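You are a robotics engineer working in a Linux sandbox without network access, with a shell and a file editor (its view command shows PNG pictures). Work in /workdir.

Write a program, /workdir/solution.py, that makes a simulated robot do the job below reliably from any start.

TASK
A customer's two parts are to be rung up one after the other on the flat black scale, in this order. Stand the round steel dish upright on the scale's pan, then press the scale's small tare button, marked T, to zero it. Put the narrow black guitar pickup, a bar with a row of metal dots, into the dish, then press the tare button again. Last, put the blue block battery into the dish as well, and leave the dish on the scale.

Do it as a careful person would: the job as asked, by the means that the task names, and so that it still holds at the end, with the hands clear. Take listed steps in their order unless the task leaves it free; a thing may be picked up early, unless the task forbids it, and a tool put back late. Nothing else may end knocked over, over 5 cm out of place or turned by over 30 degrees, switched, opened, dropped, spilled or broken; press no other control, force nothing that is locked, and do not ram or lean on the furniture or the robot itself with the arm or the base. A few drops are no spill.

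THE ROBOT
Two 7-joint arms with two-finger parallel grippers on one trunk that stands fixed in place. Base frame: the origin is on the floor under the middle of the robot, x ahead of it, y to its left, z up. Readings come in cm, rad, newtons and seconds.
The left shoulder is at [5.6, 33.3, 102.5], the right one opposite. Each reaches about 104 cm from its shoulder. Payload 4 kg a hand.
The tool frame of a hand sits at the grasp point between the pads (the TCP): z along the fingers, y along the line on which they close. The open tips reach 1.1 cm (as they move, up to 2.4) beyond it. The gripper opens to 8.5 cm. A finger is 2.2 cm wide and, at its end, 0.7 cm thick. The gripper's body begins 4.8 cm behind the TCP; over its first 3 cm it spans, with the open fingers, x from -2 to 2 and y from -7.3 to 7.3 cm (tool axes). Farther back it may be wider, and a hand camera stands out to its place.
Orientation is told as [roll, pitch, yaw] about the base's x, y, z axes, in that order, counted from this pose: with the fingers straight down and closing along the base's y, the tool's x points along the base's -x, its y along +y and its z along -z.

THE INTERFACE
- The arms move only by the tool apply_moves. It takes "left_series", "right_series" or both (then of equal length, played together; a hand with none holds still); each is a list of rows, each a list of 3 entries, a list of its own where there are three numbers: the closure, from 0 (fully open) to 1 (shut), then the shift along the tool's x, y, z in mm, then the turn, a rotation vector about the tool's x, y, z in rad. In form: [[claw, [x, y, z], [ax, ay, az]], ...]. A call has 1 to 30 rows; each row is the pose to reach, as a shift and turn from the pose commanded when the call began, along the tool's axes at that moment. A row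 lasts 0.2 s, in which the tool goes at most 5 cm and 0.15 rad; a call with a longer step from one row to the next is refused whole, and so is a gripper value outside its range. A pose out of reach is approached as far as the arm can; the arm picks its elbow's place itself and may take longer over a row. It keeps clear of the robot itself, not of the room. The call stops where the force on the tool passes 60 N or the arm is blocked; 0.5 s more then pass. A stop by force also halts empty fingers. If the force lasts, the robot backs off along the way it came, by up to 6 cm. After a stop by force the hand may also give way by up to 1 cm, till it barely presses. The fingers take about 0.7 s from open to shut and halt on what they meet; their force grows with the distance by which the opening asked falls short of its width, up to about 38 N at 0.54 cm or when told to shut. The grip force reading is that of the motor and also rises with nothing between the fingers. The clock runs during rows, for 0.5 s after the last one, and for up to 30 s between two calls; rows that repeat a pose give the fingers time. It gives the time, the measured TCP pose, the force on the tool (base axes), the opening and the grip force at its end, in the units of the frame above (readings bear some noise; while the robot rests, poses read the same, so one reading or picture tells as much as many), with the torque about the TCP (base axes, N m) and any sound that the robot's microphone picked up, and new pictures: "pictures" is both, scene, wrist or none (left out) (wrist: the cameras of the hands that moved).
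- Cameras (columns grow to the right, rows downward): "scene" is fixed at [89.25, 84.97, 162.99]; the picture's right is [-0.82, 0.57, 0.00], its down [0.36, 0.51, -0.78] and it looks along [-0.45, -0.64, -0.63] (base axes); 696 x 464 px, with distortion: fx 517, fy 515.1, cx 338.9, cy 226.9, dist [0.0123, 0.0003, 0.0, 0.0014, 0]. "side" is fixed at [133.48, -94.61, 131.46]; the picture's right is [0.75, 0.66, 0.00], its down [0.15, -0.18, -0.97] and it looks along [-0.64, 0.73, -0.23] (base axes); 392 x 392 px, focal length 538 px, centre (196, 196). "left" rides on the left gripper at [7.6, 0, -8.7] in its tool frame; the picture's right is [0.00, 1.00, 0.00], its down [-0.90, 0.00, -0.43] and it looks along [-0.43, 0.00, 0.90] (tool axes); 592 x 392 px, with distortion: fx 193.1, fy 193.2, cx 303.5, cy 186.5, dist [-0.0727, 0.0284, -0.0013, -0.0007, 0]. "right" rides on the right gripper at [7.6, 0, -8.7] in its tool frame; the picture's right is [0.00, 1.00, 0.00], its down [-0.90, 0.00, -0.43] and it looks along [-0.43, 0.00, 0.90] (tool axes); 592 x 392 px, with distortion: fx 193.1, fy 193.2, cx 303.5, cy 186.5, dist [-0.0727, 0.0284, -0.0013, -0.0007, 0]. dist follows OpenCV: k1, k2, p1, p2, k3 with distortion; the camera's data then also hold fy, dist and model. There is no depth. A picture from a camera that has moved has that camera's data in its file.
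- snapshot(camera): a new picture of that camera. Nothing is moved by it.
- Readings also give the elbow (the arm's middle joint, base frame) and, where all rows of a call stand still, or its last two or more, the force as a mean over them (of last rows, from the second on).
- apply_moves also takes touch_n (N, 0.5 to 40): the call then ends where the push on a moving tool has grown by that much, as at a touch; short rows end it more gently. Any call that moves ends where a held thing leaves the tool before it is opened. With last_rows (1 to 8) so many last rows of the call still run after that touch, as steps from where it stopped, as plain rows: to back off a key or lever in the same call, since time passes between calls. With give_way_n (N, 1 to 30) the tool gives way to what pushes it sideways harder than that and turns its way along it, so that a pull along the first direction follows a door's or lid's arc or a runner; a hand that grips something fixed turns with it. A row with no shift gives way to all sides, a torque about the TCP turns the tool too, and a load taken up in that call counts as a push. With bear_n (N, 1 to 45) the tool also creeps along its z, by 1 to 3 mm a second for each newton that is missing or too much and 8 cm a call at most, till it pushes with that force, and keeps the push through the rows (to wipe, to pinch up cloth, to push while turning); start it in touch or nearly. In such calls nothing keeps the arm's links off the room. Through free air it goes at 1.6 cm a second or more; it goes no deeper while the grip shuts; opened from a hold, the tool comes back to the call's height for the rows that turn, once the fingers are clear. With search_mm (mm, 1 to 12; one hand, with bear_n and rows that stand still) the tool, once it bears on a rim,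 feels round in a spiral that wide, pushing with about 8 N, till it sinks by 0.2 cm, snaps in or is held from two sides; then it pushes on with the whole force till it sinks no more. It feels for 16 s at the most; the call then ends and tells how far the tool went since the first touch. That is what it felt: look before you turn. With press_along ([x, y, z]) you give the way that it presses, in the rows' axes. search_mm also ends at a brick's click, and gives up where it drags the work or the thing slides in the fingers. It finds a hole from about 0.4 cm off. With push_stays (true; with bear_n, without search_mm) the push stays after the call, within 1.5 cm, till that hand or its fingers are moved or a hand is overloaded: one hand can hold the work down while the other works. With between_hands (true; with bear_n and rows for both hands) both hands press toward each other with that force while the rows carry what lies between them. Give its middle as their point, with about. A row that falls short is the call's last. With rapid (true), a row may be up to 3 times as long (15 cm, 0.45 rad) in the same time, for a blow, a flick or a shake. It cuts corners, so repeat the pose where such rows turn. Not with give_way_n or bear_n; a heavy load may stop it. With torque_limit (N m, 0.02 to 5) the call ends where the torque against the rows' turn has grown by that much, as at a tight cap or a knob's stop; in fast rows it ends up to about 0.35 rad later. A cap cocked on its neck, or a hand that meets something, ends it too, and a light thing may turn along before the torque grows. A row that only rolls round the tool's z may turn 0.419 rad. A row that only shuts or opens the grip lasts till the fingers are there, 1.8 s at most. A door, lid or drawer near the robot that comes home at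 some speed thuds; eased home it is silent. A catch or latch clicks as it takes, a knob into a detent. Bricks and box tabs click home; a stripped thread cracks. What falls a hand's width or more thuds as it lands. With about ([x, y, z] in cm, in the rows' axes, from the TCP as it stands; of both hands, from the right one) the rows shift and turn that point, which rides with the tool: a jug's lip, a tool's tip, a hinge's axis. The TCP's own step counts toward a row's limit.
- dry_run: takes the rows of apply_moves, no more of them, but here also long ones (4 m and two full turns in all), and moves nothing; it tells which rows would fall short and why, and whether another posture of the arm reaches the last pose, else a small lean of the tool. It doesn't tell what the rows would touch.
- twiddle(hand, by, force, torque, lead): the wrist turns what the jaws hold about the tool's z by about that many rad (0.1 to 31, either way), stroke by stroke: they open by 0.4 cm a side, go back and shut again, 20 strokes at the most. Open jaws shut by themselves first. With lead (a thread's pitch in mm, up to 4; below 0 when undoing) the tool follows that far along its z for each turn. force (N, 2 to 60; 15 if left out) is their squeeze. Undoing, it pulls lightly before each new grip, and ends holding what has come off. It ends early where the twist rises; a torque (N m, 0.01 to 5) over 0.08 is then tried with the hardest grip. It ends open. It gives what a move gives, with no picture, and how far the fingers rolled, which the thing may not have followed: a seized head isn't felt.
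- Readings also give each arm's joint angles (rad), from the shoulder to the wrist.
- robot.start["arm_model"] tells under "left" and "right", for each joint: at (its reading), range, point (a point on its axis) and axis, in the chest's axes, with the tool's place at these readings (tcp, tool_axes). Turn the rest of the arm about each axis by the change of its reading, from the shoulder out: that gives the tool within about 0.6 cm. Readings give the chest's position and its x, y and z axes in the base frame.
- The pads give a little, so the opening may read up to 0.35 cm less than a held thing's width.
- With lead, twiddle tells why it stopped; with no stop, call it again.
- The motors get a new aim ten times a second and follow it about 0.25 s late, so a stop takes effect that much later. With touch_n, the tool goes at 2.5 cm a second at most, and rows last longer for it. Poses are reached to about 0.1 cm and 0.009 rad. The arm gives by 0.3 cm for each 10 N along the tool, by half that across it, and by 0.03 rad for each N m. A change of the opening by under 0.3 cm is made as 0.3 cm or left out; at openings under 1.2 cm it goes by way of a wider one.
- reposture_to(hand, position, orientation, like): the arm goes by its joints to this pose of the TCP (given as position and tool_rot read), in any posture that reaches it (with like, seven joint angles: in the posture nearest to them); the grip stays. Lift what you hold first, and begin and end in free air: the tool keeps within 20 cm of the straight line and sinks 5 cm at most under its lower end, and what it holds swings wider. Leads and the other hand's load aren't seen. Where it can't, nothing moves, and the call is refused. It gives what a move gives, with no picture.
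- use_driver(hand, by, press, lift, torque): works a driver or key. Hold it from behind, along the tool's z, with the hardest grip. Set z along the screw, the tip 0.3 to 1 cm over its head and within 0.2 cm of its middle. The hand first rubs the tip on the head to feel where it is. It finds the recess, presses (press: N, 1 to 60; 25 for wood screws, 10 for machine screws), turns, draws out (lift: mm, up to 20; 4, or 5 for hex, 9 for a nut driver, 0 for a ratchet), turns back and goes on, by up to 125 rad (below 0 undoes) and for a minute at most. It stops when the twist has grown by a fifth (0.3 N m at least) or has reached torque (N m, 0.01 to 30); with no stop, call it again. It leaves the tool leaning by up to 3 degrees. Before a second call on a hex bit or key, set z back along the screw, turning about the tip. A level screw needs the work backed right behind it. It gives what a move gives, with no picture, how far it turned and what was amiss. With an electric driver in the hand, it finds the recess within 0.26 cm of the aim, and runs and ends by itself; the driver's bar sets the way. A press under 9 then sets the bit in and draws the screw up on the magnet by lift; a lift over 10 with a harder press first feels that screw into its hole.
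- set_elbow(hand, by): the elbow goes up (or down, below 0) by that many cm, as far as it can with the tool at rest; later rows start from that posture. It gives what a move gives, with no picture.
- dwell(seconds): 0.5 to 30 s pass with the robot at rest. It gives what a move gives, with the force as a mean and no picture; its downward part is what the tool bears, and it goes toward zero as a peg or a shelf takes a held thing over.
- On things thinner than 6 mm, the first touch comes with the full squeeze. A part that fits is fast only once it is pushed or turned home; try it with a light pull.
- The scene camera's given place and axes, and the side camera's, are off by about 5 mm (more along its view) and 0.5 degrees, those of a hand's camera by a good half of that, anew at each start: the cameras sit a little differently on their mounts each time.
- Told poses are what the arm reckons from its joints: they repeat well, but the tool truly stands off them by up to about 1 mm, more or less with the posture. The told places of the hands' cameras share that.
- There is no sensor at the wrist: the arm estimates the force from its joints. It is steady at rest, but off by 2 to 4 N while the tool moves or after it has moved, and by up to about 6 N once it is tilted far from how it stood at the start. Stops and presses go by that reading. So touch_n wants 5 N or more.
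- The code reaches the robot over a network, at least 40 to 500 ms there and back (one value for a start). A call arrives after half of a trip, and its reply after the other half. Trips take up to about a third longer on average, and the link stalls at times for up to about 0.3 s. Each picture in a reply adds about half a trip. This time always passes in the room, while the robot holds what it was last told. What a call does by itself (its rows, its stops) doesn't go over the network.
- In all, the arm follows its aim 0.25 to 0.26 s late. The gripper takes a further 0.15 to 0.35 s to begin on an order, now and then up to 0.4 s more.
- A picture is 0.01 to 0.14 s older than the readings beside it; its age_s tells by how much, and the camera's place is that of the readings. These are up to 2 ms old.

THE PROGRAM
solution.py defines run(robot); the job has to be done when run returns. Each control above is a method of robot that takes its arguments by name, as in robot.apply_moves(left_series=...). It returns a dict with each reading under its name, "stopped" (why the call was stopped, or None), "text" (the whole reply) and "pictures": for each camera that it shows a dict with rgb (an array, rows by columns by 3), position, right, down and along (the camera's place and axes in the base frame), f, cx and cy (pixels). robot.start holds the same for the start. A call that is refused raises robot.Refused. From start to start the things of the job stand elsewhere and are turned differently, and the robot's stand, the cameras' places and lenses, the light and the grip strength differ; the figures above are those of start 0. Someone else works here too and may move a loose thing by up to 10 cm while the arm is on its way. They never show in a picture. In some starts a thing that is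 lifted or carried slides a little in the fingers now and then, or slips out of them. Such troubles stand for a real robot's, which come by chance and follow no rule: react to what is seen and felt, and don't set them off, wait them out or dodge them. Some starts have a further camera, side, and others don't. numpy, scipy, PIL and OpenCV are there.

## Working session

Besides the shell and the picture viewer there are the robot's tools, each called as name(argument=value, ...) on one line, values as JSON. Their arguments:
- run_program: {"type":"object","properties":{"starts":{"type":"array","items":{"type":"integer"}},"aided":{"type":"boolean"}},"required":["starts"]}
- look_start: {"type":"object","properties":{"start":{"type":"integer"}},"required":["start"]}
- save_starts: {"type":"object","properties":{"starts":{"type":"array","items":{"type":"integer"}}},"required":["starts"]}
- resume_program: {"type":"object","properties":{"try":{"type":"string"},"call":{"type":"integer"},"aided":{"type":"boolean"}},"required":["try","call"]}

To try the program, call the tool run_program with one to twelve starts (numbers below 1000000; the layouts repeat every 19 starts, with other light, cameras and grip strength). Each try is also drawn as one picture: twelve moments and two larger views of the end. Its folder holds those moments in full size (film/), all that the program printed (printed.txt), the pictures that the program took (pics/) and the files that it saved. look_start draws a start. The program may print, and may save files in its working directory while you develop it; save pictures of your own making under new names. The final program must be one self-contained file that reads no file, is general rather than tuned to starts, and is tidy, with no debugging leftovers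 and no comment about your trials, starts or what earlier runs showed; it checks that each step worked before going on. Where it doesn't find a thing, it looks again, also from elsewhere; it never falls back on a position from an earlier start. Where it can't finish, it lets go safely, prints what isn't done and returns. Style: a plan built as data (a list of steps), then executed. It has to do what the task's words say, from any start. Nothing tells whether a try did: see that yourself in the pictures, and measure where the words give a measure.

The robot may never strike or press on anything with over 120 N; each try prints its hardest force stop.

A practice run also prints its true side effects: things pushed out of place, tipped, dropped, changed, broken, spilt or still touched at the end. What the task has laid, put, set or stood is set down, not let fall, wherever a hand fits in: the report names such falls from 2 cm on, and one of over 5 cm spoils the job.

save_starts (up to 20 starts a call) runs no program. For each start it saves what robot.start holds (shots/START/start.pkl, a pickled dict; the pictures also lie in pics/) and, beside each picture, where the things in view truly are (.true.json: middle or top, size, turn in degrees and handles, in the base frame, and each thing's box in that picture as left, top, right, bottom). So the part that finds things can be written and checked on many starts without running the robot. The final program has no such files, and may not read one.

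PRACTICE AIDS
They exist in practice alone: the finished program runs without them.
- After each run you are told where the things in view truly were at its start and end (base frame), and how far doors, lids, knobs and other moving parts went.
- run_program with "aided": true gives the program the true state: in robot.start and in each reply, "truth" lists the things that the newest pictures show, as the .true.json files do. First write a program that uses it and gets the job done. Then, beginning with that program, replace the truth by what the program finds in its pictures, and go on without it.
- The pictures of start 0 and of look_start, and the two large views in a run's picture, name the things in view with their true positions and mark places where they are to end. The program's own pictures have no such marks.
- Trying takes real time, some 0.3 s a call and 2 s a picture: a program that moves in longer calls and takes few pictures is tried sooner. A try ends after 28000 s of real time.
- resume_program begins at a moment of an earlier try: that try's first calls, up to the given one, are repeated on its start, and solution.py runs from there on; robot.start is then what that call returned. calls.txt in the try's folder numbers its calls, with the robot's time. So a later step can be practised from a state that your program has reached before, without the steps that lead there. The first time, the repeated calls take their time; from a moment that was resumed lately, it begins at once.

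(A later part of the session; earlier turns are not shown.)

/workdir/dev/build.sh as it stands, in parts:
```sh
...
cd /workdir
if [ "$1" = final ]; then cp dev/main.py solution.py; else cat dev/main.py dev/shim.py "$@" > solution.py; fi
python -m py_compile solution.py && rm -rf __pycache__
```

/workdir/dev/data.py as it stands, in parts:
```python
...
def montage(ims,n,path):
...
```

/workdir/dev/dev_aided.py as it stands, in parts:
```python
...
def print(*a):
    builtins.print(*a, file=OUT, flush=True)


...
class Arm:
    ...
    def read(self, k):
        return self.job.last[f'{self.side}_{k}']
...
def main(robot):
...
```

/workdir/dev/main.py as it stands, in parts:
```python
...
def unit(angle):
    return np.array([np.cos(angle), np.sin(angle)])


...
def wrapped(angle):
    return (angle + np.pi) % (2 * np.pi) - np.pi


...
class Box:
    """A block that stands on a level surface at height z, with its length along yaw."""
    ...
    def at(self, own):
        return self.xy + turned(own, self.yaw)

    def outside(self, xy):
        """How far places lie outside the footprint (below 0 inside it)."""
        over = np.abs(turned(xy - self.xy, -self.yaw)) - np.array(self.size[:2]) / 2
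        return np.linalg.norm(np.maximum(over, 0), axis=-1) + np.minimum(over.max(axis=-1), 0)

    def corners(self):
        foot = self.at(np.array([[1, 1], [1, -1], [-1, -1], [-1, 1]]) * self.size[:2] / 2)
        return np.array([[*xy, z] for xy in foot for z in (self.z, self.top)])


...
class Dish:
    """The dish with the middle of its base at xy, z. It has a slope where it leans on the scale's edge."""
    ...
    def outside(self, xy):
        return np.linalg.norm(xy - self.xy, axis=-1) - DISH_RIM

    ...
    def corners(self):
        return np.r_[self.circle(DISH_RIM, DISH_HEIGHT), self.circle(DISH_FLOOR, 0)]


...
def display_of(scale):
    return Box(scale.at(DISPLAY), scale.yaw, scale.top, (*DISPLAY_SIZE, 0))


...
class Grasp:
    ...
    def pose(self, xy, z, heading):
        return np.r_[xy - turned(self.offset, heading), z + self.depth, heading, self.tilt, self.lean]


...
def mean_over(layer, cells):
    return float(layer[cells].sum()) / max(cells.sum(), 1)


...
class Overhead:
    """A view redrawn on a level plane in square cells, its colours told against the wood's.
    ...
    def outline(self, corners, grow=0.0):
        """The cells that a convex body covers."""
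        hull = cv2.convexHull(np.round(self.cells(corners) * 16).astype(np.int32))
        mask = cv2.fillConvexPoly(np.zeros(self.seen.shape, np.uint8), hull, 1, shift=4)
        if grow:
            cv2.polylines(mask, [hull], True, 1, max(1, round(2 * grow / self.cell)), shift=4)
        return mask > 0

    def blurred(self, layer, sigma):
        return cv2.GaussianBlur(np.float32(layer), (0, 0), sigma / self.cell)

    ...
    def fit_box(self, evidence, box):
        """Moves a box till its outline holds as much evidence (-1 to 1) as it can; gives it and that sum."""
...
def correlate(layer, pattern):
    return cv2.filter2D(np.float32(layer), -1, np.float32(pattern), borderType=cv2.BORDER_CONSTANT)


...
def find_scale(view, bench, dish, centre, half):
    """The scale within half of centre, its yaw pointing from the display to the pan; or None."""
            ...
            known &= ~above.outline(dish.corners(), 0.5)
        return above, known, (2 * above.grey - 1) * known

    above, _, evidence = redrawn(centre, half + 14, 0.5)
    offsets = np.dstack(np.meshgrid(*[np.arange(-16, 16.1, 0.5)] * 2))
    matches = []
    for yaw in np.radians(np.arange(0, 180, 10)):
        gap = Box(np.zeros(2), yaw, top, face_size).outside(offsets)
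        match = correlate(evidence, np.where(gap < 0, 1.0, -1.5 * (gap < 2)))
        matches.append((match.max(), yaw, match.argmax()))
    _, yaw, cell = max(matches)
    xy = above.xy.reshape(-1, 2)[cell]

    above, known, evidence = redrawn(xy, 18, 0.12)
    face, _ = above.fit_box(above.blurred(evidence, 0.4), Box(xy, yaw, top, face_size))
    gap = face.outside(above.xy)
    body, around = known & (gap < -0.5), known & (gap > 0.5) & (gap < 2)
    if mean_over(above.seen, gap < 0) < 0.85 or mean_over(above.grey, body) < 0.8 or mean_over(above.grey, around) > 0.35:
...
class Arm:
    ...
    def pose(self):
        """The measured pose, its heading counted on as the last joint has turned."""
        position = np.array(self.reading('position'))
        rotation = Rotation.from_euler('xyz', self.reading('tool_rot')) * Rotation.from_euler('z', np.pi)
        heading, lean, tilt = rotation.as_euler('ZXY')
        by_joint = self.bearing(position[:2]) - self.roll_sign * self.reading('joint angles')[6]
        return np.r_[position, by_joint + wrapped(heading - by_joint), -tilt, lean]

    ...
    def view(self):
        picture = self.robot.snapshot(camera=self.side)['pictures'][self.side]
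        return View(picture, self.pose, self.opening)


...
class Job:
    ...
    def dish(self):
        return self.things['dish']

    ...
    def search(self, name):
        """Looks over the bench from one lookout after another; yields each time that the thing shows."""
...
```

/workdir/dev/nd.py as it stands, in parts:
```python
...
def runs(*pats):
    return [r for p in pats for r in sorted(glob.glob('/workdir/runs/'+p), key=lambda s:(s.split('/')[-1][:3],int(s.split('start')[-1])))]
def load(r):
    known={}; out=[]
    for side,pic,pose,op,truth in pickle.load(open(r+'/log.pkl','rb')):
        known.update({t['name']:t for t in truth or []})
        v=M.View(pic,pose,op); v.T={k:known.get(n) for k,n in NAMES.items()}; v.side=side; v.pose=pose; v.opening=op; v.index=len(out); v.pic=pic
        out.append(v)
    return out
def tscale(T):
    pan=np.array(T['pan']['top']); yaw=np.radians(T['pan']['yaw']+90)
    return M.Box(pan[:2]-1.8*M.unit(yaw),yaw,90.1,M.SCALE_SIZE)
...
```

```bash
cd /workdir; python dev/brief.py '017*' | cut -c1-330; grep -l -i "slid\|left the tool\|slipped" runs/01[67]*/dbg.txt; cat dev/stage.py; cat dev/pic.py; cat dev/nd.py
```

```text
017_start112 | surve@0 | stand@15 no-scal(3) f0.08 pick f1.21 | tare@51 f1.06 click t2.95 | put_i@71 r8.9 f0.09 pick f1.40 t3.95 w+ | tare@101 f1.00 click t2.95 | put_i@117 r18.3 f0.11 pick f1.24 t4.15 w+ | check@146 t4.15
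017_start113 | surve@0 | stand@14 f0.06 pick f1.30 | tare@54 f1.05 click t2.90 | put_i@75 r3.5 f0.07 pick STOP[: the held thing left the tool; the commanded] DROP r6.3 f0.09 pick f1.56 t3.90 w+ | tare@120 f0.99 click t2.90 | put_i@136 r13.1 f0.11 pick STOP[): the held thing left the tool; the commande] DROP r4.4 f0.03 pick f1.27
017_start114 | surve@0 | stand@16 f0.06 pick f1.24 | tare@60 f1.02 click t3.00 | put_i@83 r4.5 f0.04 pick f1.34 t4.05 w+ | tare@113 f1.01 click t3.05 | put_i@131 r24.8 f0.05 pick f1.28 t4.25 w+ | check@166 t4.25
017_start115 | surve@0 | stand@16 GONE PICK-NO f0.09 pick f1.27 | tare@75 f1.13 click t2.95 | put_i@97 r3.9 f0.05 pick f1.38 t3.95 w+ | tare@126 f1.03 click t2.95 | put_i@144 r32.1 f0.04 pick f1.25 t4.15 w+ | check@178 t4.10
017_start116 | surve@0 | stand@16 f0.06 pick f1.69 | tare@59 f1.06 click t3.00 | put_i@80 r2.5 f0.09 pick f1.22 t4.00 w+ | tare@109 f0.98 click t2.95 | put_i@126 r20.9 f0.06 pick f1.64 t4.15 w+ | check@157 t4.15
017_start117 | surve@0 | stand@16 f0.05 pick f1.30 | tare@54 f1.09 click t3.05 | put_i@76 r9.3 f0.11 pick f1.24 t4.05 w+ | tare@107 f1.01 click t3.00 | put_i@123 r7.5 f0.09 pick f1.27 t4.25 w+ | check@151 t4.25
017_start118 | surve@0 no-batt(1) | stand@15 f0.08 pick f1.14 | tare@54 no-scal(9) no-scal(10) f1.07 click t3.10 | put_i@84 r4.5 f0.07 pick f1.31 no-scal(18) t4.10 w+ | tare@120 f1.00 click t3.10 | put_i@136 no-scal(23) r9.8 f0.03 pick f1.24 t4.35 w+ | check@164 t4.40
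017_start119 | surve@0 | stand@15 f0.11 pick f1.28 | tare@53 f1.10 click t2.95 | put_i@73 r13.0 f0.11 pick f1.26 t3.95 w+ | tare@102 f0.99 click t2.95 | put_i@117 no-scal(18) r4.6 f0.15 pick f1.26 t4.15 w+ | check@143 t4.20
017_start120 | surve@0 | stand@16 f0.06 pick f1.05 | tare@55 f1.07 click t3.00 | put_i@76 r1.4 f0.03 pick STOP[): the held thing left the tool; the commande] DROP r2.2 f0.10 pick f1.73 t4.00 w+ | tare@125 f1.01 click t2.95 | put_i@141 r14.7 f0.07 pick f1.24 t4.20 w+ | check@169 t4.15
017_start121 | surve@0 | stand@16 f0.07 pick f1.36 | tare@58 f1.14 click t2.95 | put_i@80 r7.5 f0.08 pick f1.25 t3.95 w+ | tare@114 f1.01 click t2.95 | put_i@132 r24.7 f0.07 pick f1.43 t4.20 w+ | check@166 t4.20
017_start122 | surve@0 | stand@14 f0.13 pick f1.05 | tare@54 f1.01 click t2.90 | put_i@76 no-scal(11) r4.3 f0.07 pick f1.30 t4.00 w+ | tare@102 f0.99 click t2.95 | put_i@119 r16.6 f0.07 pick f1.31 t4.10 w+ | check@147 t4.15
017_start123 | surve@0 | stand@15 f0.07 pick f1.30 | tare@53 f1.10 click t3.00 | put_i@73 r9.4 f0.06 pick f1.26 t4.05 w+ | tare@100 f0.98 click t3.00 | put_i@116 r1.4 f0.07 pick f1.21 t4.25 w+ | check@143 t4.20
runs/017_start113/dbg.txt
runs/017_start120/dbg.txt


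# ---- staged drops ----
_carry0 = Job.carry
_LEFT = {'dish': 1, 'pickup': 3, 'battery': 3}
_RANGE = {'dish': (3, 14), 'pickup': (6.3, 10.5), 'battery': (6.5, 10.5)}
def _carry1(self, arm, xy, heading):
    name = self.load.name
    if not hasattr(self, 'rng'):
        self.rng = np.random.default_rng(int(abs(self.scale.xy[0]) * 1e6) % 100000)
    if _LEFT[name] <= 0:
        return _carry0(self, arm, xy, heading)
    _LEFT[name] -= 1
    want = self.rng.uniform(*_RANGE[name])
    centre = self.scale.at(PAN) if name == 'dish' else self.dish.xy
    start = np.r_[self.load_place(arm), arm.pose[3]]
    path = np.linspace(start, np.r_[xy, heading], 200)
    k = np.argmin(np.abs(np.linalg.norm(path[:, :2] - centre, axis=1) - want))
    _carry0(self, arm, path[k, :2], path[k, 2] + self.rng.normal(0, 0.25))
    _p('STAGE drop', name, round(want, 1), arm.pose)
    arm.grip(arm.opening + (2.5 if name == 'dish' else 1.5))
    if name == 'dish': arm.move(drawn_back(arm.pose, 5))
    arm.grip(0)
    return False
Job.carry = _carry1
"""pic.py run:view[:x0,y0,x1,y1] ... -> view/a.png"""
import sys; sys.path.insert(0,'/workdir/dev')
from nd import *
ims=[]; cache={}
for a in sys.argv[2:]:
    r,i,*box=a.split(':')
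    if r not in cache: cache={r:pickle.load(open(runs(r)[0]+'/log.pkl','rb'))}
    im=cache[r][int(i)][1]['rgb']
    x0,y0,x1,y1=map(int,box[0].split(',')) if box else (156,10,452,270)
    im=cv2.resize(im[y0:y1,x0:x1],None,fx=1.3,fy=1.3,interpolation=cv2.INTER_CUBIC)
    cv2.putText(im,f'{r[-7:]}:{i}',(4,14),0,0.5,(255,0,0)); ims.append(im)
montage(ims,int(sys.argv[1]),'a.png')
"""Loader for new-format logs."""
import pickle, glob, sys, numpy as np, cv2
sys.path.insert(0,'/workdir/dev')
import main as M
from data import montage, NAMES
np.set_printoptions(precision=2, suppress=True, linewidth=200)
def runs(*pats):
    return [r for p in pats for r in sorted(glob.glob('/workdir/runs/'+p), key=lambda s:(s.split('/')[-1][:3],int(s.split('start')[-1])))]
def load(r):
    known={}; out=[]
    for side,pic,pose,op,truth in pickle.load(open(r+'/log.pkl','rb')):
        known.update({t['name']:t for t in truth or []})
        v=M.View(pic,pose,op); v.T={k:known.get(n) for k,n in NAMES.items()}; v.side=side; v.pose=pose; v.opening=op; v.index=len(out); v.pic=pic
        out.append(v)
    return out
def tscale(T):
    pan=np.array(T['pan']['top']); yaw=np.radians(T['pan']['yaw']+90)
    return M.Box(pan[:2]-1.8*M.unit(yaw),yaw,90.1,M.SCALE_SIZE)
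def tdish(T):
    return M.Dish(np.array(T['dish']['centre'][:2]),T['dish']['foot_top_z'][0],np.zeros(2))
```

```bash
cd /workdir; python dev/pic.py 3 017_start118:9 017_start118:10 017_start118:18 017_start112:3 017_start119:18 016_start108:18; grep -n "view9 \|view10 \|view11 \|view18 " -A3 runs/017_start118/dbg.txt | cut -c1-200
```

```text
68:view9 right [ 59.48  -4.67 106.07   0.49   0.45   0.  ] 8.51 []
69:    fit_dish view9 (Dish([69.65 -0.07] z91.80 [0. 0.]), 0.58, 1.00)
70:    fit_dish view9 (Dish([68.27  1.05] z91.80 [0. 0.]), 0.34, 1.00)
71:    fit_dish view9 (Dish([69.65 -0.07] z91.80 [0. 0.]), 0.58, 1.00)
72-  find (view9, dish) -> Dish([69.65 -0.07] z91.80 [0. 0.])
73-  find (view9, scale) -> None
74:    fit_dish view9 (Dish([69.65 -0.07] z91.80 [0. 0.]), 0.58, 1.00)
75:    fit_dish view9 (Dish([68.27  1.05] z91.80 [0. 0.]), 0.34, 1.00)
76:    fit_dish view9 (Dish([69.65 -0.07] z91.80 [0. 0.]), 0.58, 1.00)
77-  find (view9, dish) -> Dish([69.65 -0.07] z91.80 [0. 0.])
78:view10 right [ 50.91 -33.09 117.03  -0.     0.44   0.  ] 8.51 []
79-  find (view10, scale) -> None
80:view11 left [ 51.    32.95 117.01   0.     0.45   0.  ] 8.51 []
81-  find (view11, scale) -> Box([67.92 -0.53] y0 z90.00 (22.0, 17.0, 1.8))
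82-view12 right [ 59.46  -4.89 105.88   0.48   0.44   0.  ] 8.51 []
83-    fit_dish view12 (Dish([69.67 -0.02] z91.80 [0. 0.]), 0.59, 1.00)
--
140:view18 right [ 59.6   -4.16 106.03   0.49   0.44   0.  ] 8.51 []
141:    fit_dish view18 (Dish([69.55 -0.07] z91.87 [0. 0.]), 0.65, 1.00)
142:    fit_dish view18 (Dish([68.17  1.05] z91.87 [0. 0.]), 0.36, 1.00)
143:    fit_dish view18 (Dish([69.55 -0.07] z91.87 [0. 0.]), 0.65, 1.00)
144-  find (view18, dish) -> Dish([69.55 -0.07] z91.87 [0. 0.])
145-  find (view18, scale) -> None
146:    fit_dish view18 (Dish([69.55 -0.07] z91.87 [0. 0.]), 0.65, 1.00)
147:    fit_dish view18 (Dish([68.17  1.05] z91.87 [0. 0.]), 0.36, 1.00)
148:    fit_dish view18 (Dish([69.55 -0.07] z91.87 [0. 0.]), 0.65, 1.00)
149-  find (view18, dish) -> Dish([69.55 -0.07] z91.87 [0. 0.])
150-  fit_part (view18, pickup) -> (Box([79.21  4.05] y97 z90.07 (8.2, 2.0, 1.6)), 0.15)
151-  fit_part (view18, pickup) -> (Box([78.04  3.13] y97 z91.87 (8.2, 2.0, 1.6)), 0.13)
```

View /workdir/view/a.png

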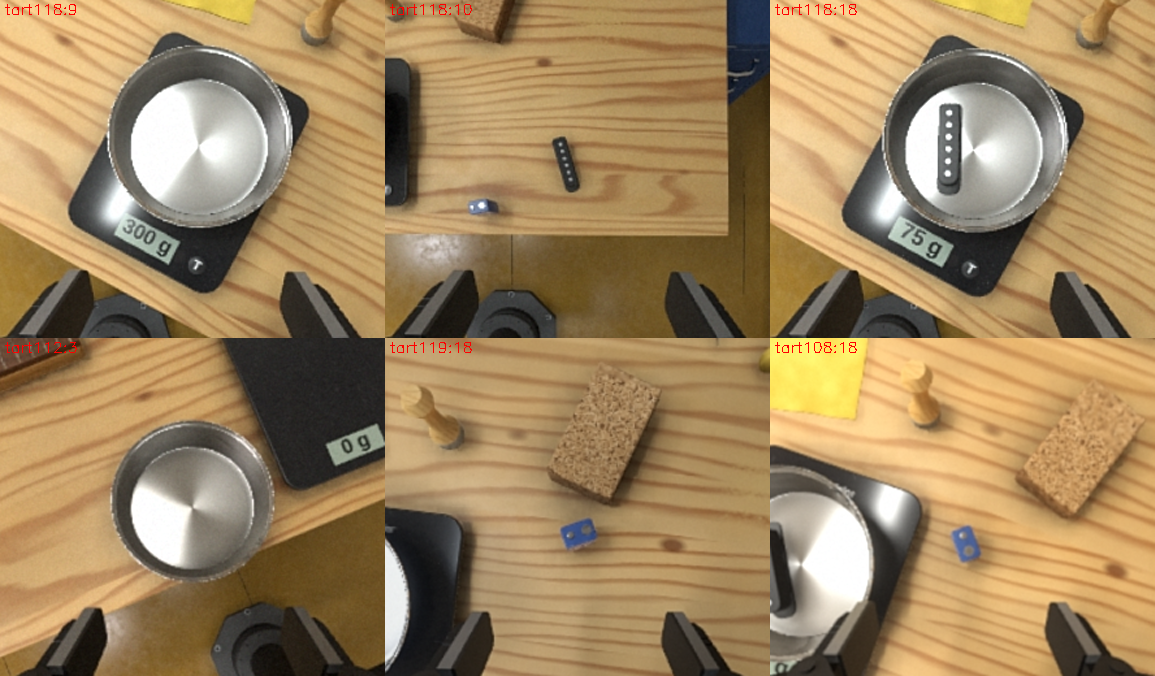

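```bash
cd /workdir; cat > dev/d_scale.py <<'EOF'
import sys; sys.path.insert(0,'/workdir/dev')
from nd import *
import re
def diag(view, dish, centre, half=18, z=90.05):
    top, face_size = z + 1.8, (22,17,0)
    def redrawn(centre, half, cell):
        above = M.Overhead(view, centre, half, top, cell)
        known = above.seen & ~above.glare
        if dish: known &= ~above.outline(dish.corners(), 0.5)
        return above, known, (2 * above.grey - 1) * known
    above, _, evidence = redrawn(centre, half + 14, 0.5)
    offsets = np.dstack(np.meshgrid(*[np.arange(-16, 16.1, 0.5)] * 2))
    matches = []
    for yaw in np.radians(np.arange(0, 180, 10)):
        gap = M.Box(np.zeros(2), yaw, top, face_size).outside(offsets)
        match = M.correlate(evidence, np.where(gap < 0, 1.0, -1.5 * (gap < 2)))
        matches.append((match.max(), yaw, match.argmax()))
    _, yaw, cell = max(matches)
    xy = above.xy.reshape(-1, 2)[cell]
    above, known, evidence = redrawn(xy, 18, 0.12)
    face, _ = above.fit_box(above.blurred(evidence, 0.4), M.Box(xy, yaw, top, face_size))
    gap = face.outside(above.xy)
    body, around = known & (gap < -0.5), known & (gap > 0.5) & (gap < 2)
    red, green, blue = np.moveaxis(above.rgb + 12, 2, 0)
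    tint = np.log(green * green / (red * blue))
    glow = (tint - np.median(tint[body])) * above.light
    ways = [M.Box(face.xy, M.wrapped(face.yaw + turn), z, M.SCALE_SIZE) for turn in (0, np.pi)]
    glows = [M.mean_over(glow, known & (M.display_of(way).outside(above.xy) < 0)) for way in ways]
    print(view.index, face.xy, round(np.degrees(face.yaw)), 'seen %.2f body %.2f around %.2f'%(M.mean_over(above.seen, gap < 0), M.mean_over(above.grey, body), M.mean_over(above.grey, around)), np.array(glows), 'ww %.2f wl %.0f'%(view.wood_warmth, view.wood_light))
    return np.hstack([above.rgb, np.dstack([(evidence+1)*127]*3)]).astype(np.uint8)
ims=[]
for a in sys.argv[1:]:
    r,i,x,y=a.split(':'); v=load(runs(r)[0])[int(i)]
    xy=np.array([float(x),float(y)])
    ims.append(diag(v, M.Dish(xy,91.85,np.zeros(2)), xy))
montage(ims,2,'a.png')
EOF
python dev/d_scale.py 017_start118:9:69.65:-0.07 017_start118:18:69.55:-0.07 017_start118:12:69.65:0; grep -n "^view3[89] \|^view4[0-9] " -A5 runs/015_start32/dbg.txt | grep -v fit_dish | cut -c1-150 | head -30
```

```text
9 [65.75  1.03] 88 seen 1.00 body 0.66 around 0.01 [0.01 0.04] ww 0.57 wl 159
18 [65.65  0.93] 88 seen 1.00 body 0.66 around 0.02 [0.01 0.04] ww 0.58 wl 162
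12 [65.75  1.5 ] 88 seen 1.00 body 0.66 around 0.01 [-0.    0.06] ww 0.57 wl 159
361:view38 right [ 59.66   0.72 106.13   0.56   0.45  -0.  ] 8.47 [('ts dish', [70.0, 4.9, 94.0], -45.0, 0), ('ale pan', [69.8, 5.0, 91.9], -90.0, Non
365-  find (view38, dish) -> Dish([70.25  4.99] z91.87 [0. 0.])
366-  find (view38, scale) -> None
--
377:view39 left [ 51.02  33.03 117.    -0.     0.45   0.  ] 8.53 [('ts dish', [70.0, 4.9, 94.0], -45.0, 0), ('ale pan', [69.8, 5.0, 91.9], -90.0, None
378-  find (view39, scale) -> Box([68.    4.85] y0 z90.07 (22.0, 17.0, 1.8))
379:view40 right [ 60.01  -0.1  106.04   0.54   0.44   0.  ] 8.47 [('ts dish', [70.0, 4.9, 94.0], -45.0, 0), ('ale pan', [69.8, 5.0, 91.9], -90.0, Non
383-  find (view40, dish) -> Dish([70.19  4.98] z91.87 [0. 0.])
384-  find (view40, scale) -> None
--
394:view41 right [ 51.   -33.06 117.01   0.     0.45   0.  ] 8.47 [('ts dish', [70.0, 4.9, 94.0], -45.0, 0), ('ale pan', [69.8, 5.0, 91.9], -90.0, Non
395-  find (view41, scale) -> None
396:view42 left [ 65.04  33.09 116.92   0.     0.44   0.  ] 8.53 [('ts dish', [70.0, 4.9, 94.0], -45.0, 0), ('ale pan', [69.8, 5.0, 91.9], -90.0, None
397-  find (view42, scale) -> Box([67.92  4.48] y-2 z90.07 (22.0, 17.0, 1.8))
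398:view43 right [ 59.9   -0.37 106.09   0.54   0.45   0.  ] 8.47 [('ts dish', [70.0, 4.9, 94.0], -45.0, 0), ('ale pan', [69.8, 5.0, 91.9], -90.0, Non
401-  find (view43, dish) -> Dish([70.24  4.98] z91.87 [0. 0.])
402-  find (view43, scale) -> None
--
411:view44 right [ 65.05 -33.03 116.99   0.     0.45   0.  ] 8.47 [('ts dish', [70.0, 4.9, 94.0], -45.0, 0), ('ale pan', [69.8, 5.0, 91.9], -90.0, Non
412-  find (view44, scale) -> None
413:view45 left [ 55.    14.91 113.09  -0.     0.45  -0.  ] 8.53 [('ts dish', [70.0, 4.9, 94.0], -45.0, 0), ('ale pan', [69.8, 5.0, 91.9], -90.0, None
414-  find (view45, scale) -> Box([68.    4.85] y0 z90.07 (22.0, 17.0, 1.8))
415:view46 right [ 59.86  -0.07 106.06   0.55   0.44   0.  ] 8.47 [('ts dish', [70.0, 4.9, 94.0], -45.0, 0), ('ale pan', [69.8, 5.0, 91.9], -90.0, Non
418-  find (view46, dish) -> Dish([70.25  4.98] z91.87 [0. 0.])
419-  find (view46, scale) -> None
--
428:view47 right [ 55.04 -15.07 113.04  -0.     0.45   0.  ] 8.47 [('ts dish', [70.0, 4.9, 94.0], -45.0, 0), ('ale pan', [69.8, 5.0, 91.9], -90.0, Non
429-  find (view47, scale) -> None
430:view48 left [ 47.07  44.98 113.03  -0.     0.45   0.01] 8.53 [('ts dish', [70.0, 4.9, 94.0], -45.0, 0), ('ale pan', [69.8, 5.0, 91.9], -90.0, None
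431-  find (view48, scale) -> Box([67.88  4.9 ] y0 z90.07 (22.0, 17.0, 1.8))
```

View /workdir/view/a.png

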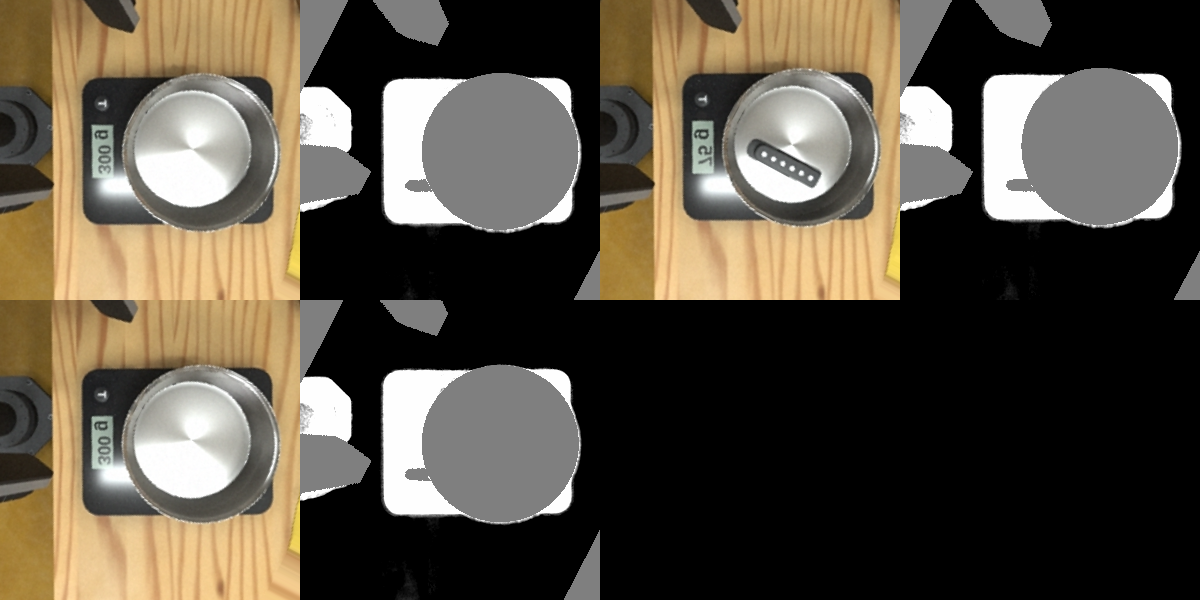

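```bash
cd /workdir; cat dev/e_aug.py; ls runs | cut -c1-3 | sort | uniq -c | tr '\n' ' '
```

```text
"""Finders on logged views under other exposure, cast, blur and grain."""
import sys; sys.path.insert(0,'dev')
from nd import *
import re, time
rng=np.random.default_rng(int(sys.argv[1]))
def aug(v,par):
    g,cast,blur,noise=par
    rgb=v.pic['rgb'].astype(np.float32)*g*cast
    if blur>0.2: rgb=cv2.GaussianBlur(rgb,(0,0),blur)
    rgb=np.clip(rgb+rng.normal(0,noise,rgb.shape),0,255).astype(np.uint8)
    w=M.View({**v.pic,'rgb':rgb},v.pose,v.opening); w.T=v.T; w.index=v.index; w.pose=v.pose; w.opening=v.opening; w.side=v.side
    return w
def tpart(T,n): return np.array(T[n]['centre'][:2])
stats={}
def note(k,e,tag,lim):
    stats.setdefault(k,[]).append(e)
    if e>lim: print('BAD',k,round(float(e),2),tag)
for r in runs(*sys.argv[2:]):
    V=load(r)
    par={}
    for side,v in zip(('left','right'),V[:2]):
        target=rng.choice([80,95,195,212]) if int(sys.argv[1]) else v.wood_light
        par[side]=(target/v.wood_light, np.exp(rng.normal(0,0.04,3)), rng.uniform(0,0.8), rng.uniform(0,4)) if int(sys.argv[1]) else (1,1,0,0)
    V=[aug(v,par[v.side]) for v in V]
    b=M.find_bench(V[:2],90.1); s=tscale(V[0].T)
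    note('bench',np.abs(b.xy-s.xy-[6.2,12.8]).max(),(r[-11:],b.xy-s.xy,b.size[1],[round(v.wood_light) for v in V[:2]]),2.5)
    b=M.Box(s.xy+[6.2,13.2],0,90.1,(42,138,0))
    for v in V:
        tag=(r[-11:],v.index,round(v.wood_light)); T=v.T; s=tscale(T); d=tdish(T)
        if T['dish']['tilt']>1 or abs(d.z-90.1)>0.2 and abs(d.z-91.9)>0.2: continue
        down=abs(v.pose[4]-.445)<.02 and v.opening>8
        c=v.eye[:2]; home=v.pose[2]>110
        if not down: continue
        if np.linalg.norm(c-s.xy)<8 or (home and v.side=='right' and v.index<2):
            f=M.find_scale(v,b,None if home else d,s.xy+rng.uniform(-3,3,2),18)
            note('scale',9 if f is None else np.linalg.norm(f.at(M.TARE_BUTTON)-s.at(M.TARE_BUTTON)),tag,1.3)
            if f is not None and abs(v.pose[2]-106)<.3 and np.linalg.norm(v.pose[:2]+9.5*M.unit(v.pose[3])-s.xy)<1.2:
                t=M.text_length(v,f); stats.setdefault('text',[]).append(t)
        if np.linalg.norm(c-d.xy)<7 or v.index==0:
            f=M.find_dish(v,b,s,d.xy+rng.uniform(-3,3,2),18)
            note('dish',9 if f is None else np.linalg.norm(f.xy-d.xy),tag,1.3)
        for n in ('pickup','battery'):
            if np.linalg.norm(c-tpart(T,n))<6 or v.index==1:
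                f=M.find_part(v,n,b,s,d,tpart(T,n)+rng.uniform(-3,3,2),18)
                note(n,9 if f is None else np.linalg.norm(f.xy-tpart(T,n)),tag,1.5)
for k,e in stats.items():
    e=np.array(e)
    if k=='text': print(k,np.unique(e.round(1),return_counts=True))
    else: print(k,len(e),'med %.2f p95 %.2f'%(np.median(e),np.percentile(e,95)))
      1 002       1 003       3 004       1 005       9 006       9 007       1 008       6 009      12 010      12 011       1 012       3 013       6 014       6 015      12 016      12 017 
```

```bash
cd /workdir; python - <<'EOF'
import re
s=open('dev/main.py').read()
old="""    above, _, evidence = redrawn(centre, half + 14, 0.5)
"""
new="""    above, known, evidence = redrawn(centre, half + 14, 0.5)
"""
assert old in s; s=s.replace(old,new)
old="""        match = correlate(evidence, np.where(gap < 0, 1.0, -1.5 * (gap < 2)))
"""
new="""        match = correlate(evidence, gap < 0) - 3 * correlate(above.grey * known, (gap >= 0) & (gap < 2))
"""
assert old in s; s=s.replace(old,new)
open('dev/main.py','w').write(s)
EOF
cat > dev/e_scale.py <<'EOF'
"""find_scale on all logged look-down views."""
import sys; sys.path.insert(0,'/workdir/dev')
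from nd import *
import re
LAY={}
for r in runs('009*','010*','011*','013*','014*'):
    k=int(r.split('start')[1])%19
    if k not in LAY:
        m=re.search(r"\('ale pan', \[([-\d.]+), ([-\d.]+)",open(r+'/dbg.txt').read())
        if m: LAY[k]=np.array([float(m[1])-1.8,float(m[2])])
n=bad=0; E=[]
for r in runs(*sys.argv[1:]):
    k=int(r.split('start')[1])%19; s=M.Box(LAY[k],0,90.1,M.SCALE_SIZE); b=M.Box(s.xy+[6.2,13.2],0,90.1,(42,138,0))
    txt=open(r+'/dbg.txt').read()
    for v in load(r):
        if v.T['pan']: s=tscale(v.T)
        if not(abs(v.pose[4]-.445)<.02 and v.opening>8): continue
        m=re.search(r'find \(view%d, scale\)'%v.index,txt)
        if not m: continue
        ds=re.findall(r'dish\) -> Dish\(\[ *([-\d.]+) +([-\d.]+) *\] z([\d.]+)',txt[:m.start()])
        d=M.Dish(np.array(ds[-1][:2],float),float(ds[-1][2]),np.zeros(2)) if ds else None
        home=v.pose[2]>110
        f=M.find_scale(v,b,d,b.xy if home else v.pose[:2]+8*M.unit(v.pose[3]),np.array([21,69]) if home else 18)
        e=None if f is None else np.linalg.norm(f.at(M.TARE_BUTTON)-s.at(M.TARE_BUTTON))
        over=np.linalg.norm(v.eye[:2]-s.xy)<6
        n+=1
        if e is not None: E.append(e)
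        if (e is None and (over or v.index==0)) or (e is not None and e>1.2): print(r[-12:],v.index,'over' if over else '',e)
print(n,len(E),np.percentile(E,[50,95,100]))
EOF
(python dev/e_scale.py '016*' '017*' > /tmp/a.txt &  python dev/e_scale.py '010*' '011*' '013*' '015*' > /tmp/b.txt; wait); cat /tmp/a.txt /tmp/b.txt
```

```text
312 281 [0.23 0.55 0.97]
/011_start23 26 over None
538 437 [0.27 0.68 0.95]
```

```bash
cd /workdir; python dev/pic.py 3 011_start23:26 015_start36:18 015_start32:38 015_start40:18 015_start40:22 015_start36:20; python dev/brief.py '015_start40' '015_start36' '015_start32'
```

```text
015_start40 | surve@0 | stand@16 f0.04 pick <dish10.5> f0.09 pick SHORT f2.84 | tare@78 f1.05 click t2.95 | put_i@98 r2.4 f0.13 pick <pick7.9> t2.95 w- r-0.2 f0.24 SHORT PICK-NO no-scal(22) r-0.3 SHORT f0.40 SHORT PICK-NO no-scal(25) r-0.3 f0.39 SHORT PICK-NO no-scal(28) r-0.3 f0.34 SHORT PICK-NO r-0.2 f1.45 PICK-NO r-0.2 f0.22 pick <pick8.4> t2.95 w- no-scal(37) r0.6 f0.05 pick <pick8.9> t2.95 w- | put_i@236 no-scal(41) r-0.2 f0.26 SHORT PICK-NO no-scal(44) no-pick(45) no-scal(47) no-scal(48) r-0.3 f1.05 PICK-NO no-scal(50) r-1.0 f4.70 SHORT PICK-NO no-scal(52) no-scal(53) r-1.5 f4.00 PICK-NO no-scal(55) r-1.7 f2.74 PICK-NO no-scal(57) r-1.8 f2.63 PICK-NO no-scal(59) r-1.7 f1.49 PICK-NO no-scal(61) no-scal(62) r-0.7 f1.52 PICK-NO | put_i@371 no-scal(64) r0.1 GONE PICK-NO no-scal(66) r0.0 f1.26 PICK-NO no-scal(68) r0.1 GONE PICK-NO no-scal(70) r0.0 f1.26 PICK-NO no-scal(72) r-0.0 f0.15 SHORT PICK-NO no-scal(75) r0.8 f1.28 PICK-NO no-scal(77) r0.9 f1.28 PICK-NO no-scal(79) r0.9 f1.13 PICK-NO
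015_start36 | surve@0 | stand@16 no-scal(3) f0.13 pick <dish7.3> f0.06 pick f1.11 | tare@91 f1.04 click t2.90 | put_i@115 r8.4 f0.08 pick <pick6.6> no-pick(18) no-pick(18) t3.90 w+ | tare@146 no-pick(19) f1.01 click no-pick(20) t2.90 | put_i@167 r18.4 f0.07 pick <batt9.8> no-pick(24) t2.90 w- r1.1 f0.06 pick <batt7.7> no-pick(28) t2.85 w- r2.7 GONE PICK-NO r7.1 f0.05 pick <batt9.6> no-pick(35) t2.90 w- r7.3 f0.07 pick f1.22 no-pick(40) t4.10 w+ | check@299 no-pick(41) no-pick(41) t4.10
015_start32 | surve@0 | stand@15 f0.10 pick <dish10.0> f0.11 pick f2.18 f0.07 pick f1.16 | tare@112 f1.08 click t3.10 | put_i@135 r9.9 f0.05 pick <pick6.5> t4.10 w+ | tare@158 f0.99 click t3.05 | put_i@176 no-scal(26) no-pick(26) r0.7 f0.12 pick <batt9.8> t3.05 w- r5.0 f0.09 GONE PICK-NO no-scal(35) r1.6 f0.05 pick SHORT <batt8.9> no-scal(38) no-scal(40) no-scal(41) no-scal(43) no-scal(44) no-scal(46) no-scal(47) no-scal(49) no-scal(50) | put_i@296 no-scal(51) no-pick(51) r-0.3 GONE PICK-NO no-scal(54) no-pick(54) r-1.1 GONE PICK-NO no-scal(56) r-0.3 GONE PICK-NO no-scal(58) r-0.7 f0.30 GONE PICK-NO no-scal(62) r4.1 f1.95 PICK-NO no-scal(64) r3.6 f1.61 PICK-NO no-scal(66) r3.6 f1.76 PICK-NO no-scal(68) r2.7 f1.67 PICK-NO | put_i@402 no-scal(70) r4.1 f1.94 PICK-NO no-scal(72) r3.4 f1.63 PICK-NO no-scal(74) r3.7 f1.74 PICK-NO no-scal(76) r2.7 f1.62 PICK-NO no-scal(78) r4.1 f1.94 PICK-NO no-scal(80) r3.6 f1.63 PICK-NO no-scal(82) r3.7 f1.74 PICK-NO no-scal(84) r2.7 f1.65 PICK-NO
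```

View /workdir/view/a.png

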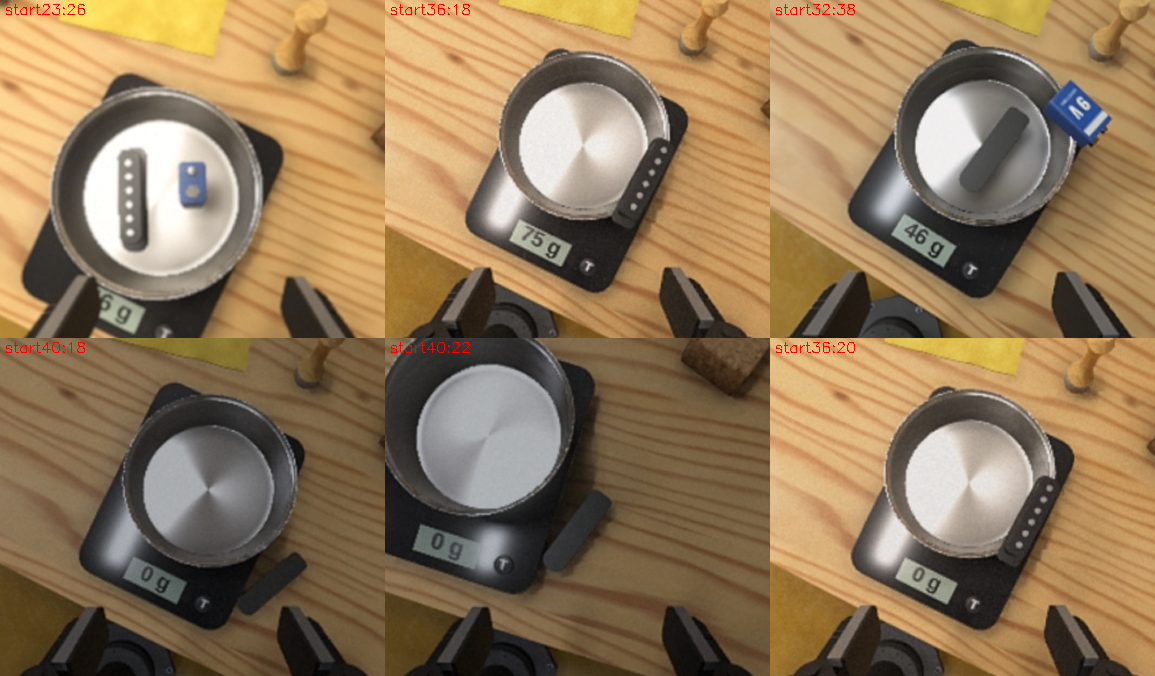

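```bash
cd /workdir; awk '/^view19 /,/^view27 /' runs/015_start40/dbg.txt | grep -v "fit_dish\|fit_part" | cut -c1-260 | head -50; python dev/pic.py 4 015_start40:19 015_start40:20 015_start40:21 015_start40:24
```

```text
view19 right [ 53.54 -17.9  103.06   0.31   0.45  -0.  ] 8.53 [('ts dish', [64.7, -5.9, 94.0], -24.0, 0), ('ale pan', [64.8, -5.0, 91.9], -90.0, None), (' pickup', [59.2, -16.0, 90.9], 156.0, 180), ('battery', [72.4, -40.9, 92.5], -39.0, 0)]
  find (view19, dish) -> Dish([64.57 -6.18] z91.85 [0. 0.])
  find (view19, scale) -> Box([63.06 -5.05] y0 z90.05 (22.0, 17.0, 1.8))
  find (view19, dish) -> Dish([64.57 -6.18] z91.85 [0. 0.])
  find (view19, pickup) -> Box([ 59.29 -15.95] y158 z90.05 (8.2, 2.0, 1.6))
  part_grasp (right, pickup) -> (Grasp([2.6 0. ] d2.65 t0.00 o9.3), 0.11, (8.20, 2.00, 1.60), -0.25)
view20 right [ 56.7  -16.28  97.87   0.11  -0.     0.  ] 8.53 [('ts dish', [64.7, -5.9, 94.0], -24.0, 0), ('ale pan', [64.8, -5.0, 91.9], -90.0, None), (' pickup', [59.2, -16.0, 90.9], 156.0, 180), ('battery', [72.4, -40.9, 92.5], -39.0, 0)]
  still_there (right, pickup) -> True
    right 1 [ 56.63 -16.17  97.54   0.11   0.01  -0.  ] w 8.53 F [2.0, -0.2, -0.6]   
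  feel_to (right) -> 0.24
view21 right [ 56.51 -16.26  92.94   0.11   0.     0.01] 8.53 [('ts dish', [64.7, -5.9, 94.0], -24.0, 0), ('ale pan', [64.8, -5.0, 91.9], -90.0, None), (' pickup', [59.2, -16.0, 90.9], 156.0, 180), ('battery', [72.4, -40.9, 92.5], -39.0, 0)]
  still_there (right, pickup) -> True
    right 1 [ 56.74 -16.02  94.03   0.12   0.01   0.  ] w 0.0 F [1.2, 0.9, 17.5]   
    right 1 [ 56.76 -16.02  94.07   0.12   0.01   0.  ] w 8.53 F [1.4, -1.4, -2.6]   
    SHORT right [ 56.76 -16.02  99.07   0.12   0.01   0.  ] [-0.15 -0.29 -1.32 -0.   -0.02 -0.  ]
  pick (right, pickup) -> False
view22 right [ 53.29 -17.83 103.02   0.31   0.44  -0.  ] 8.53 [('ts dish', [64.7, -6.1, 94.0], -24.0, 0), ('ale pan', [64.8, -5.0, 91.9], -90.0, None), (' pickup', [59.2, -15.8, 90.9], 161.0, 180), ('battery', [72.4, -40.9, 92.5], -39.0, 0)]
  find (view22, dish) -> Dish([64.62 -6.28] z91.85 [0. 0.])
  find (view22, scale) -> None
  find (view22, dish) -> Dish([64.62 -6.28] z91.85 [0. 0.])
  find (view22, pickup) -> Box([ 59.34 -15.84] y164 z90.05 (8.2, 2.0, 1.6))
  part_grasp (right, pickup) -> (Grasp([1.5 0. ] d2.65 t0.00 o8.1), 0.22, (8.20, 2.00, 1.60), -0.39)
    right 1 [ 53.3  -17.82 103.01   0.31   0.44  -0.  ] w 8.14 F [0.0, 0.8, -2.4]   
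view23 right [ 57.91 -16.16  97.92   0.21   0.     0.01] 8.14 [('ts dish', [64.7, -6.1, 94.0], -24.0, 0), ('ale pan', [64.8, -5.0, 91.9], -90.0, None), (' pickup', [59.2, -15.8, 90.9], 161.0, 180), ('battery', [72.4, -40.9, 92.5], -39.0, 0)]
  still_there (right, pickup) -> True
    right 1 [ 57.63 -16.16  97.36   0.21  -0.     0.  ] w 8.14 F [1.0, -1.2, -0.5]   
    SHORT right [ 57.65 -16.17  92.7    0.22   0.     0.  ] [0.03 0.07 0.39 0.   0.   0.  ]
  feel_to (right) -> 0.40
view24 right [ 57.68 -16.1   93.09   0.22   0.     0.  ] 8.17 [('ts dish', [64.7, -6.1, 94.0], -24.0, 0), ('ale pan', [64.8, -5.0, 91.9], -90.0, None), (' pickup', [59.2, -15.8, 90.9], 161.0, 180), ('battery', [72.4, -40.9, 92.5], -39.0, 0)]
  still_there (right, pickup) -> True
    right 1 [ 57.92 -16.13  94.03   0.22   0.02   0.  ] w 0.0 F [0.4, -0.3, 16.7]   
    right 1 [ 57.97 -16.06  93.99   0.21   0.02   0.  ] w 8.14 F [0.8, -0.9, 0.1]   
    SHORT right [ 57.97 -16.06  98.99   0.21   0.02   0.  ] [-0.26 -0.07 -1.22 -0.   -0.01 -0.  ]
  pick (right, pickup) -> False
    right 1 [ 53.45 -17.69 103.1    0.32   0.44   0.  ] w 8.53 F [-0.2, 0.6, -2.5]   
view25 right [ 53.45 -17.69 103.1    0.32   0.44   0.  ] 8.53 [('ts dish', [64.7, -6.1, 94.0], -24.0, 0), ('ale pan', [64.8, -5.0, 91.9], -90.0, None), (' pickup', [59.3, -15.6, 90.9], 163.0, 180), ('battery', [72.4, -40.9, 92.5], -39.0, 0)]
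  find (view25, dish) -> Dish([64.56 -6.28] z91.85 [0. 0.])
  find (view25, scale) -> None
  find (view25, dish) -> Dish([64.56 -6.28] z91.85 [0. 0.])
  find (view25, pickup) -> Box([ 59.4  -15.63] y-16 z90.05 (8.2, 2.0, 1.6))
  part_grasp (right, pickup) -> (Grasp([1.5 0. ] d2.65 t0.00 o8.1), 0.23, (8.20, 2.00, 1.60), -0.39)
    right 1 [ 53.45 -17.69 103.1    0.32   0.44   0.  ] w 8.14 F [-0.2, 0.6, -2.5]   
view26 right [ 57.96 -15.98  97.9    0.23   0.    -0.  ] 8.14 [('ts dish', [64.7, -6.1, 94.0], -24.0, 0), ('ale pan', [64.8, -5.0, 91.9], -90.0, None), (' pickup', [59.3, -15.6, 90.9], 163.0, 180), ('battery', [72.4, -40.9, 92.5], -39.0, 0)]
  still_there (right, pickup) -> True
    right 1 [ 57.69 -16.    97.5    0.22   0.    -0.  ] w 8.14 F [1.8, 0.3, -1.9]   
    right 10 [ 57.74 -15.97  93.09   0.23  -0.     0.01] w 8.14 F [1.2, -2.5, 0.0] STOP stopped in row 10 (right hand): the force on the tool changed by as much as 
  feel_to (right) -> 0.39
view27 right [ 57.74 -15.97  93.09   0.23  -0.     0.01] 8.14 [('ts dish', [64.7, -6.1, 94.0], -24.0, 0), ('ale pan', [64.8, -5.0, 91.9], -90.0, None), (' pickup', [59.3, -15.6, 90.9], 163.0, 180), ('battery', [72.4, -40.9, 92.5], -39.0, 0)]
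```

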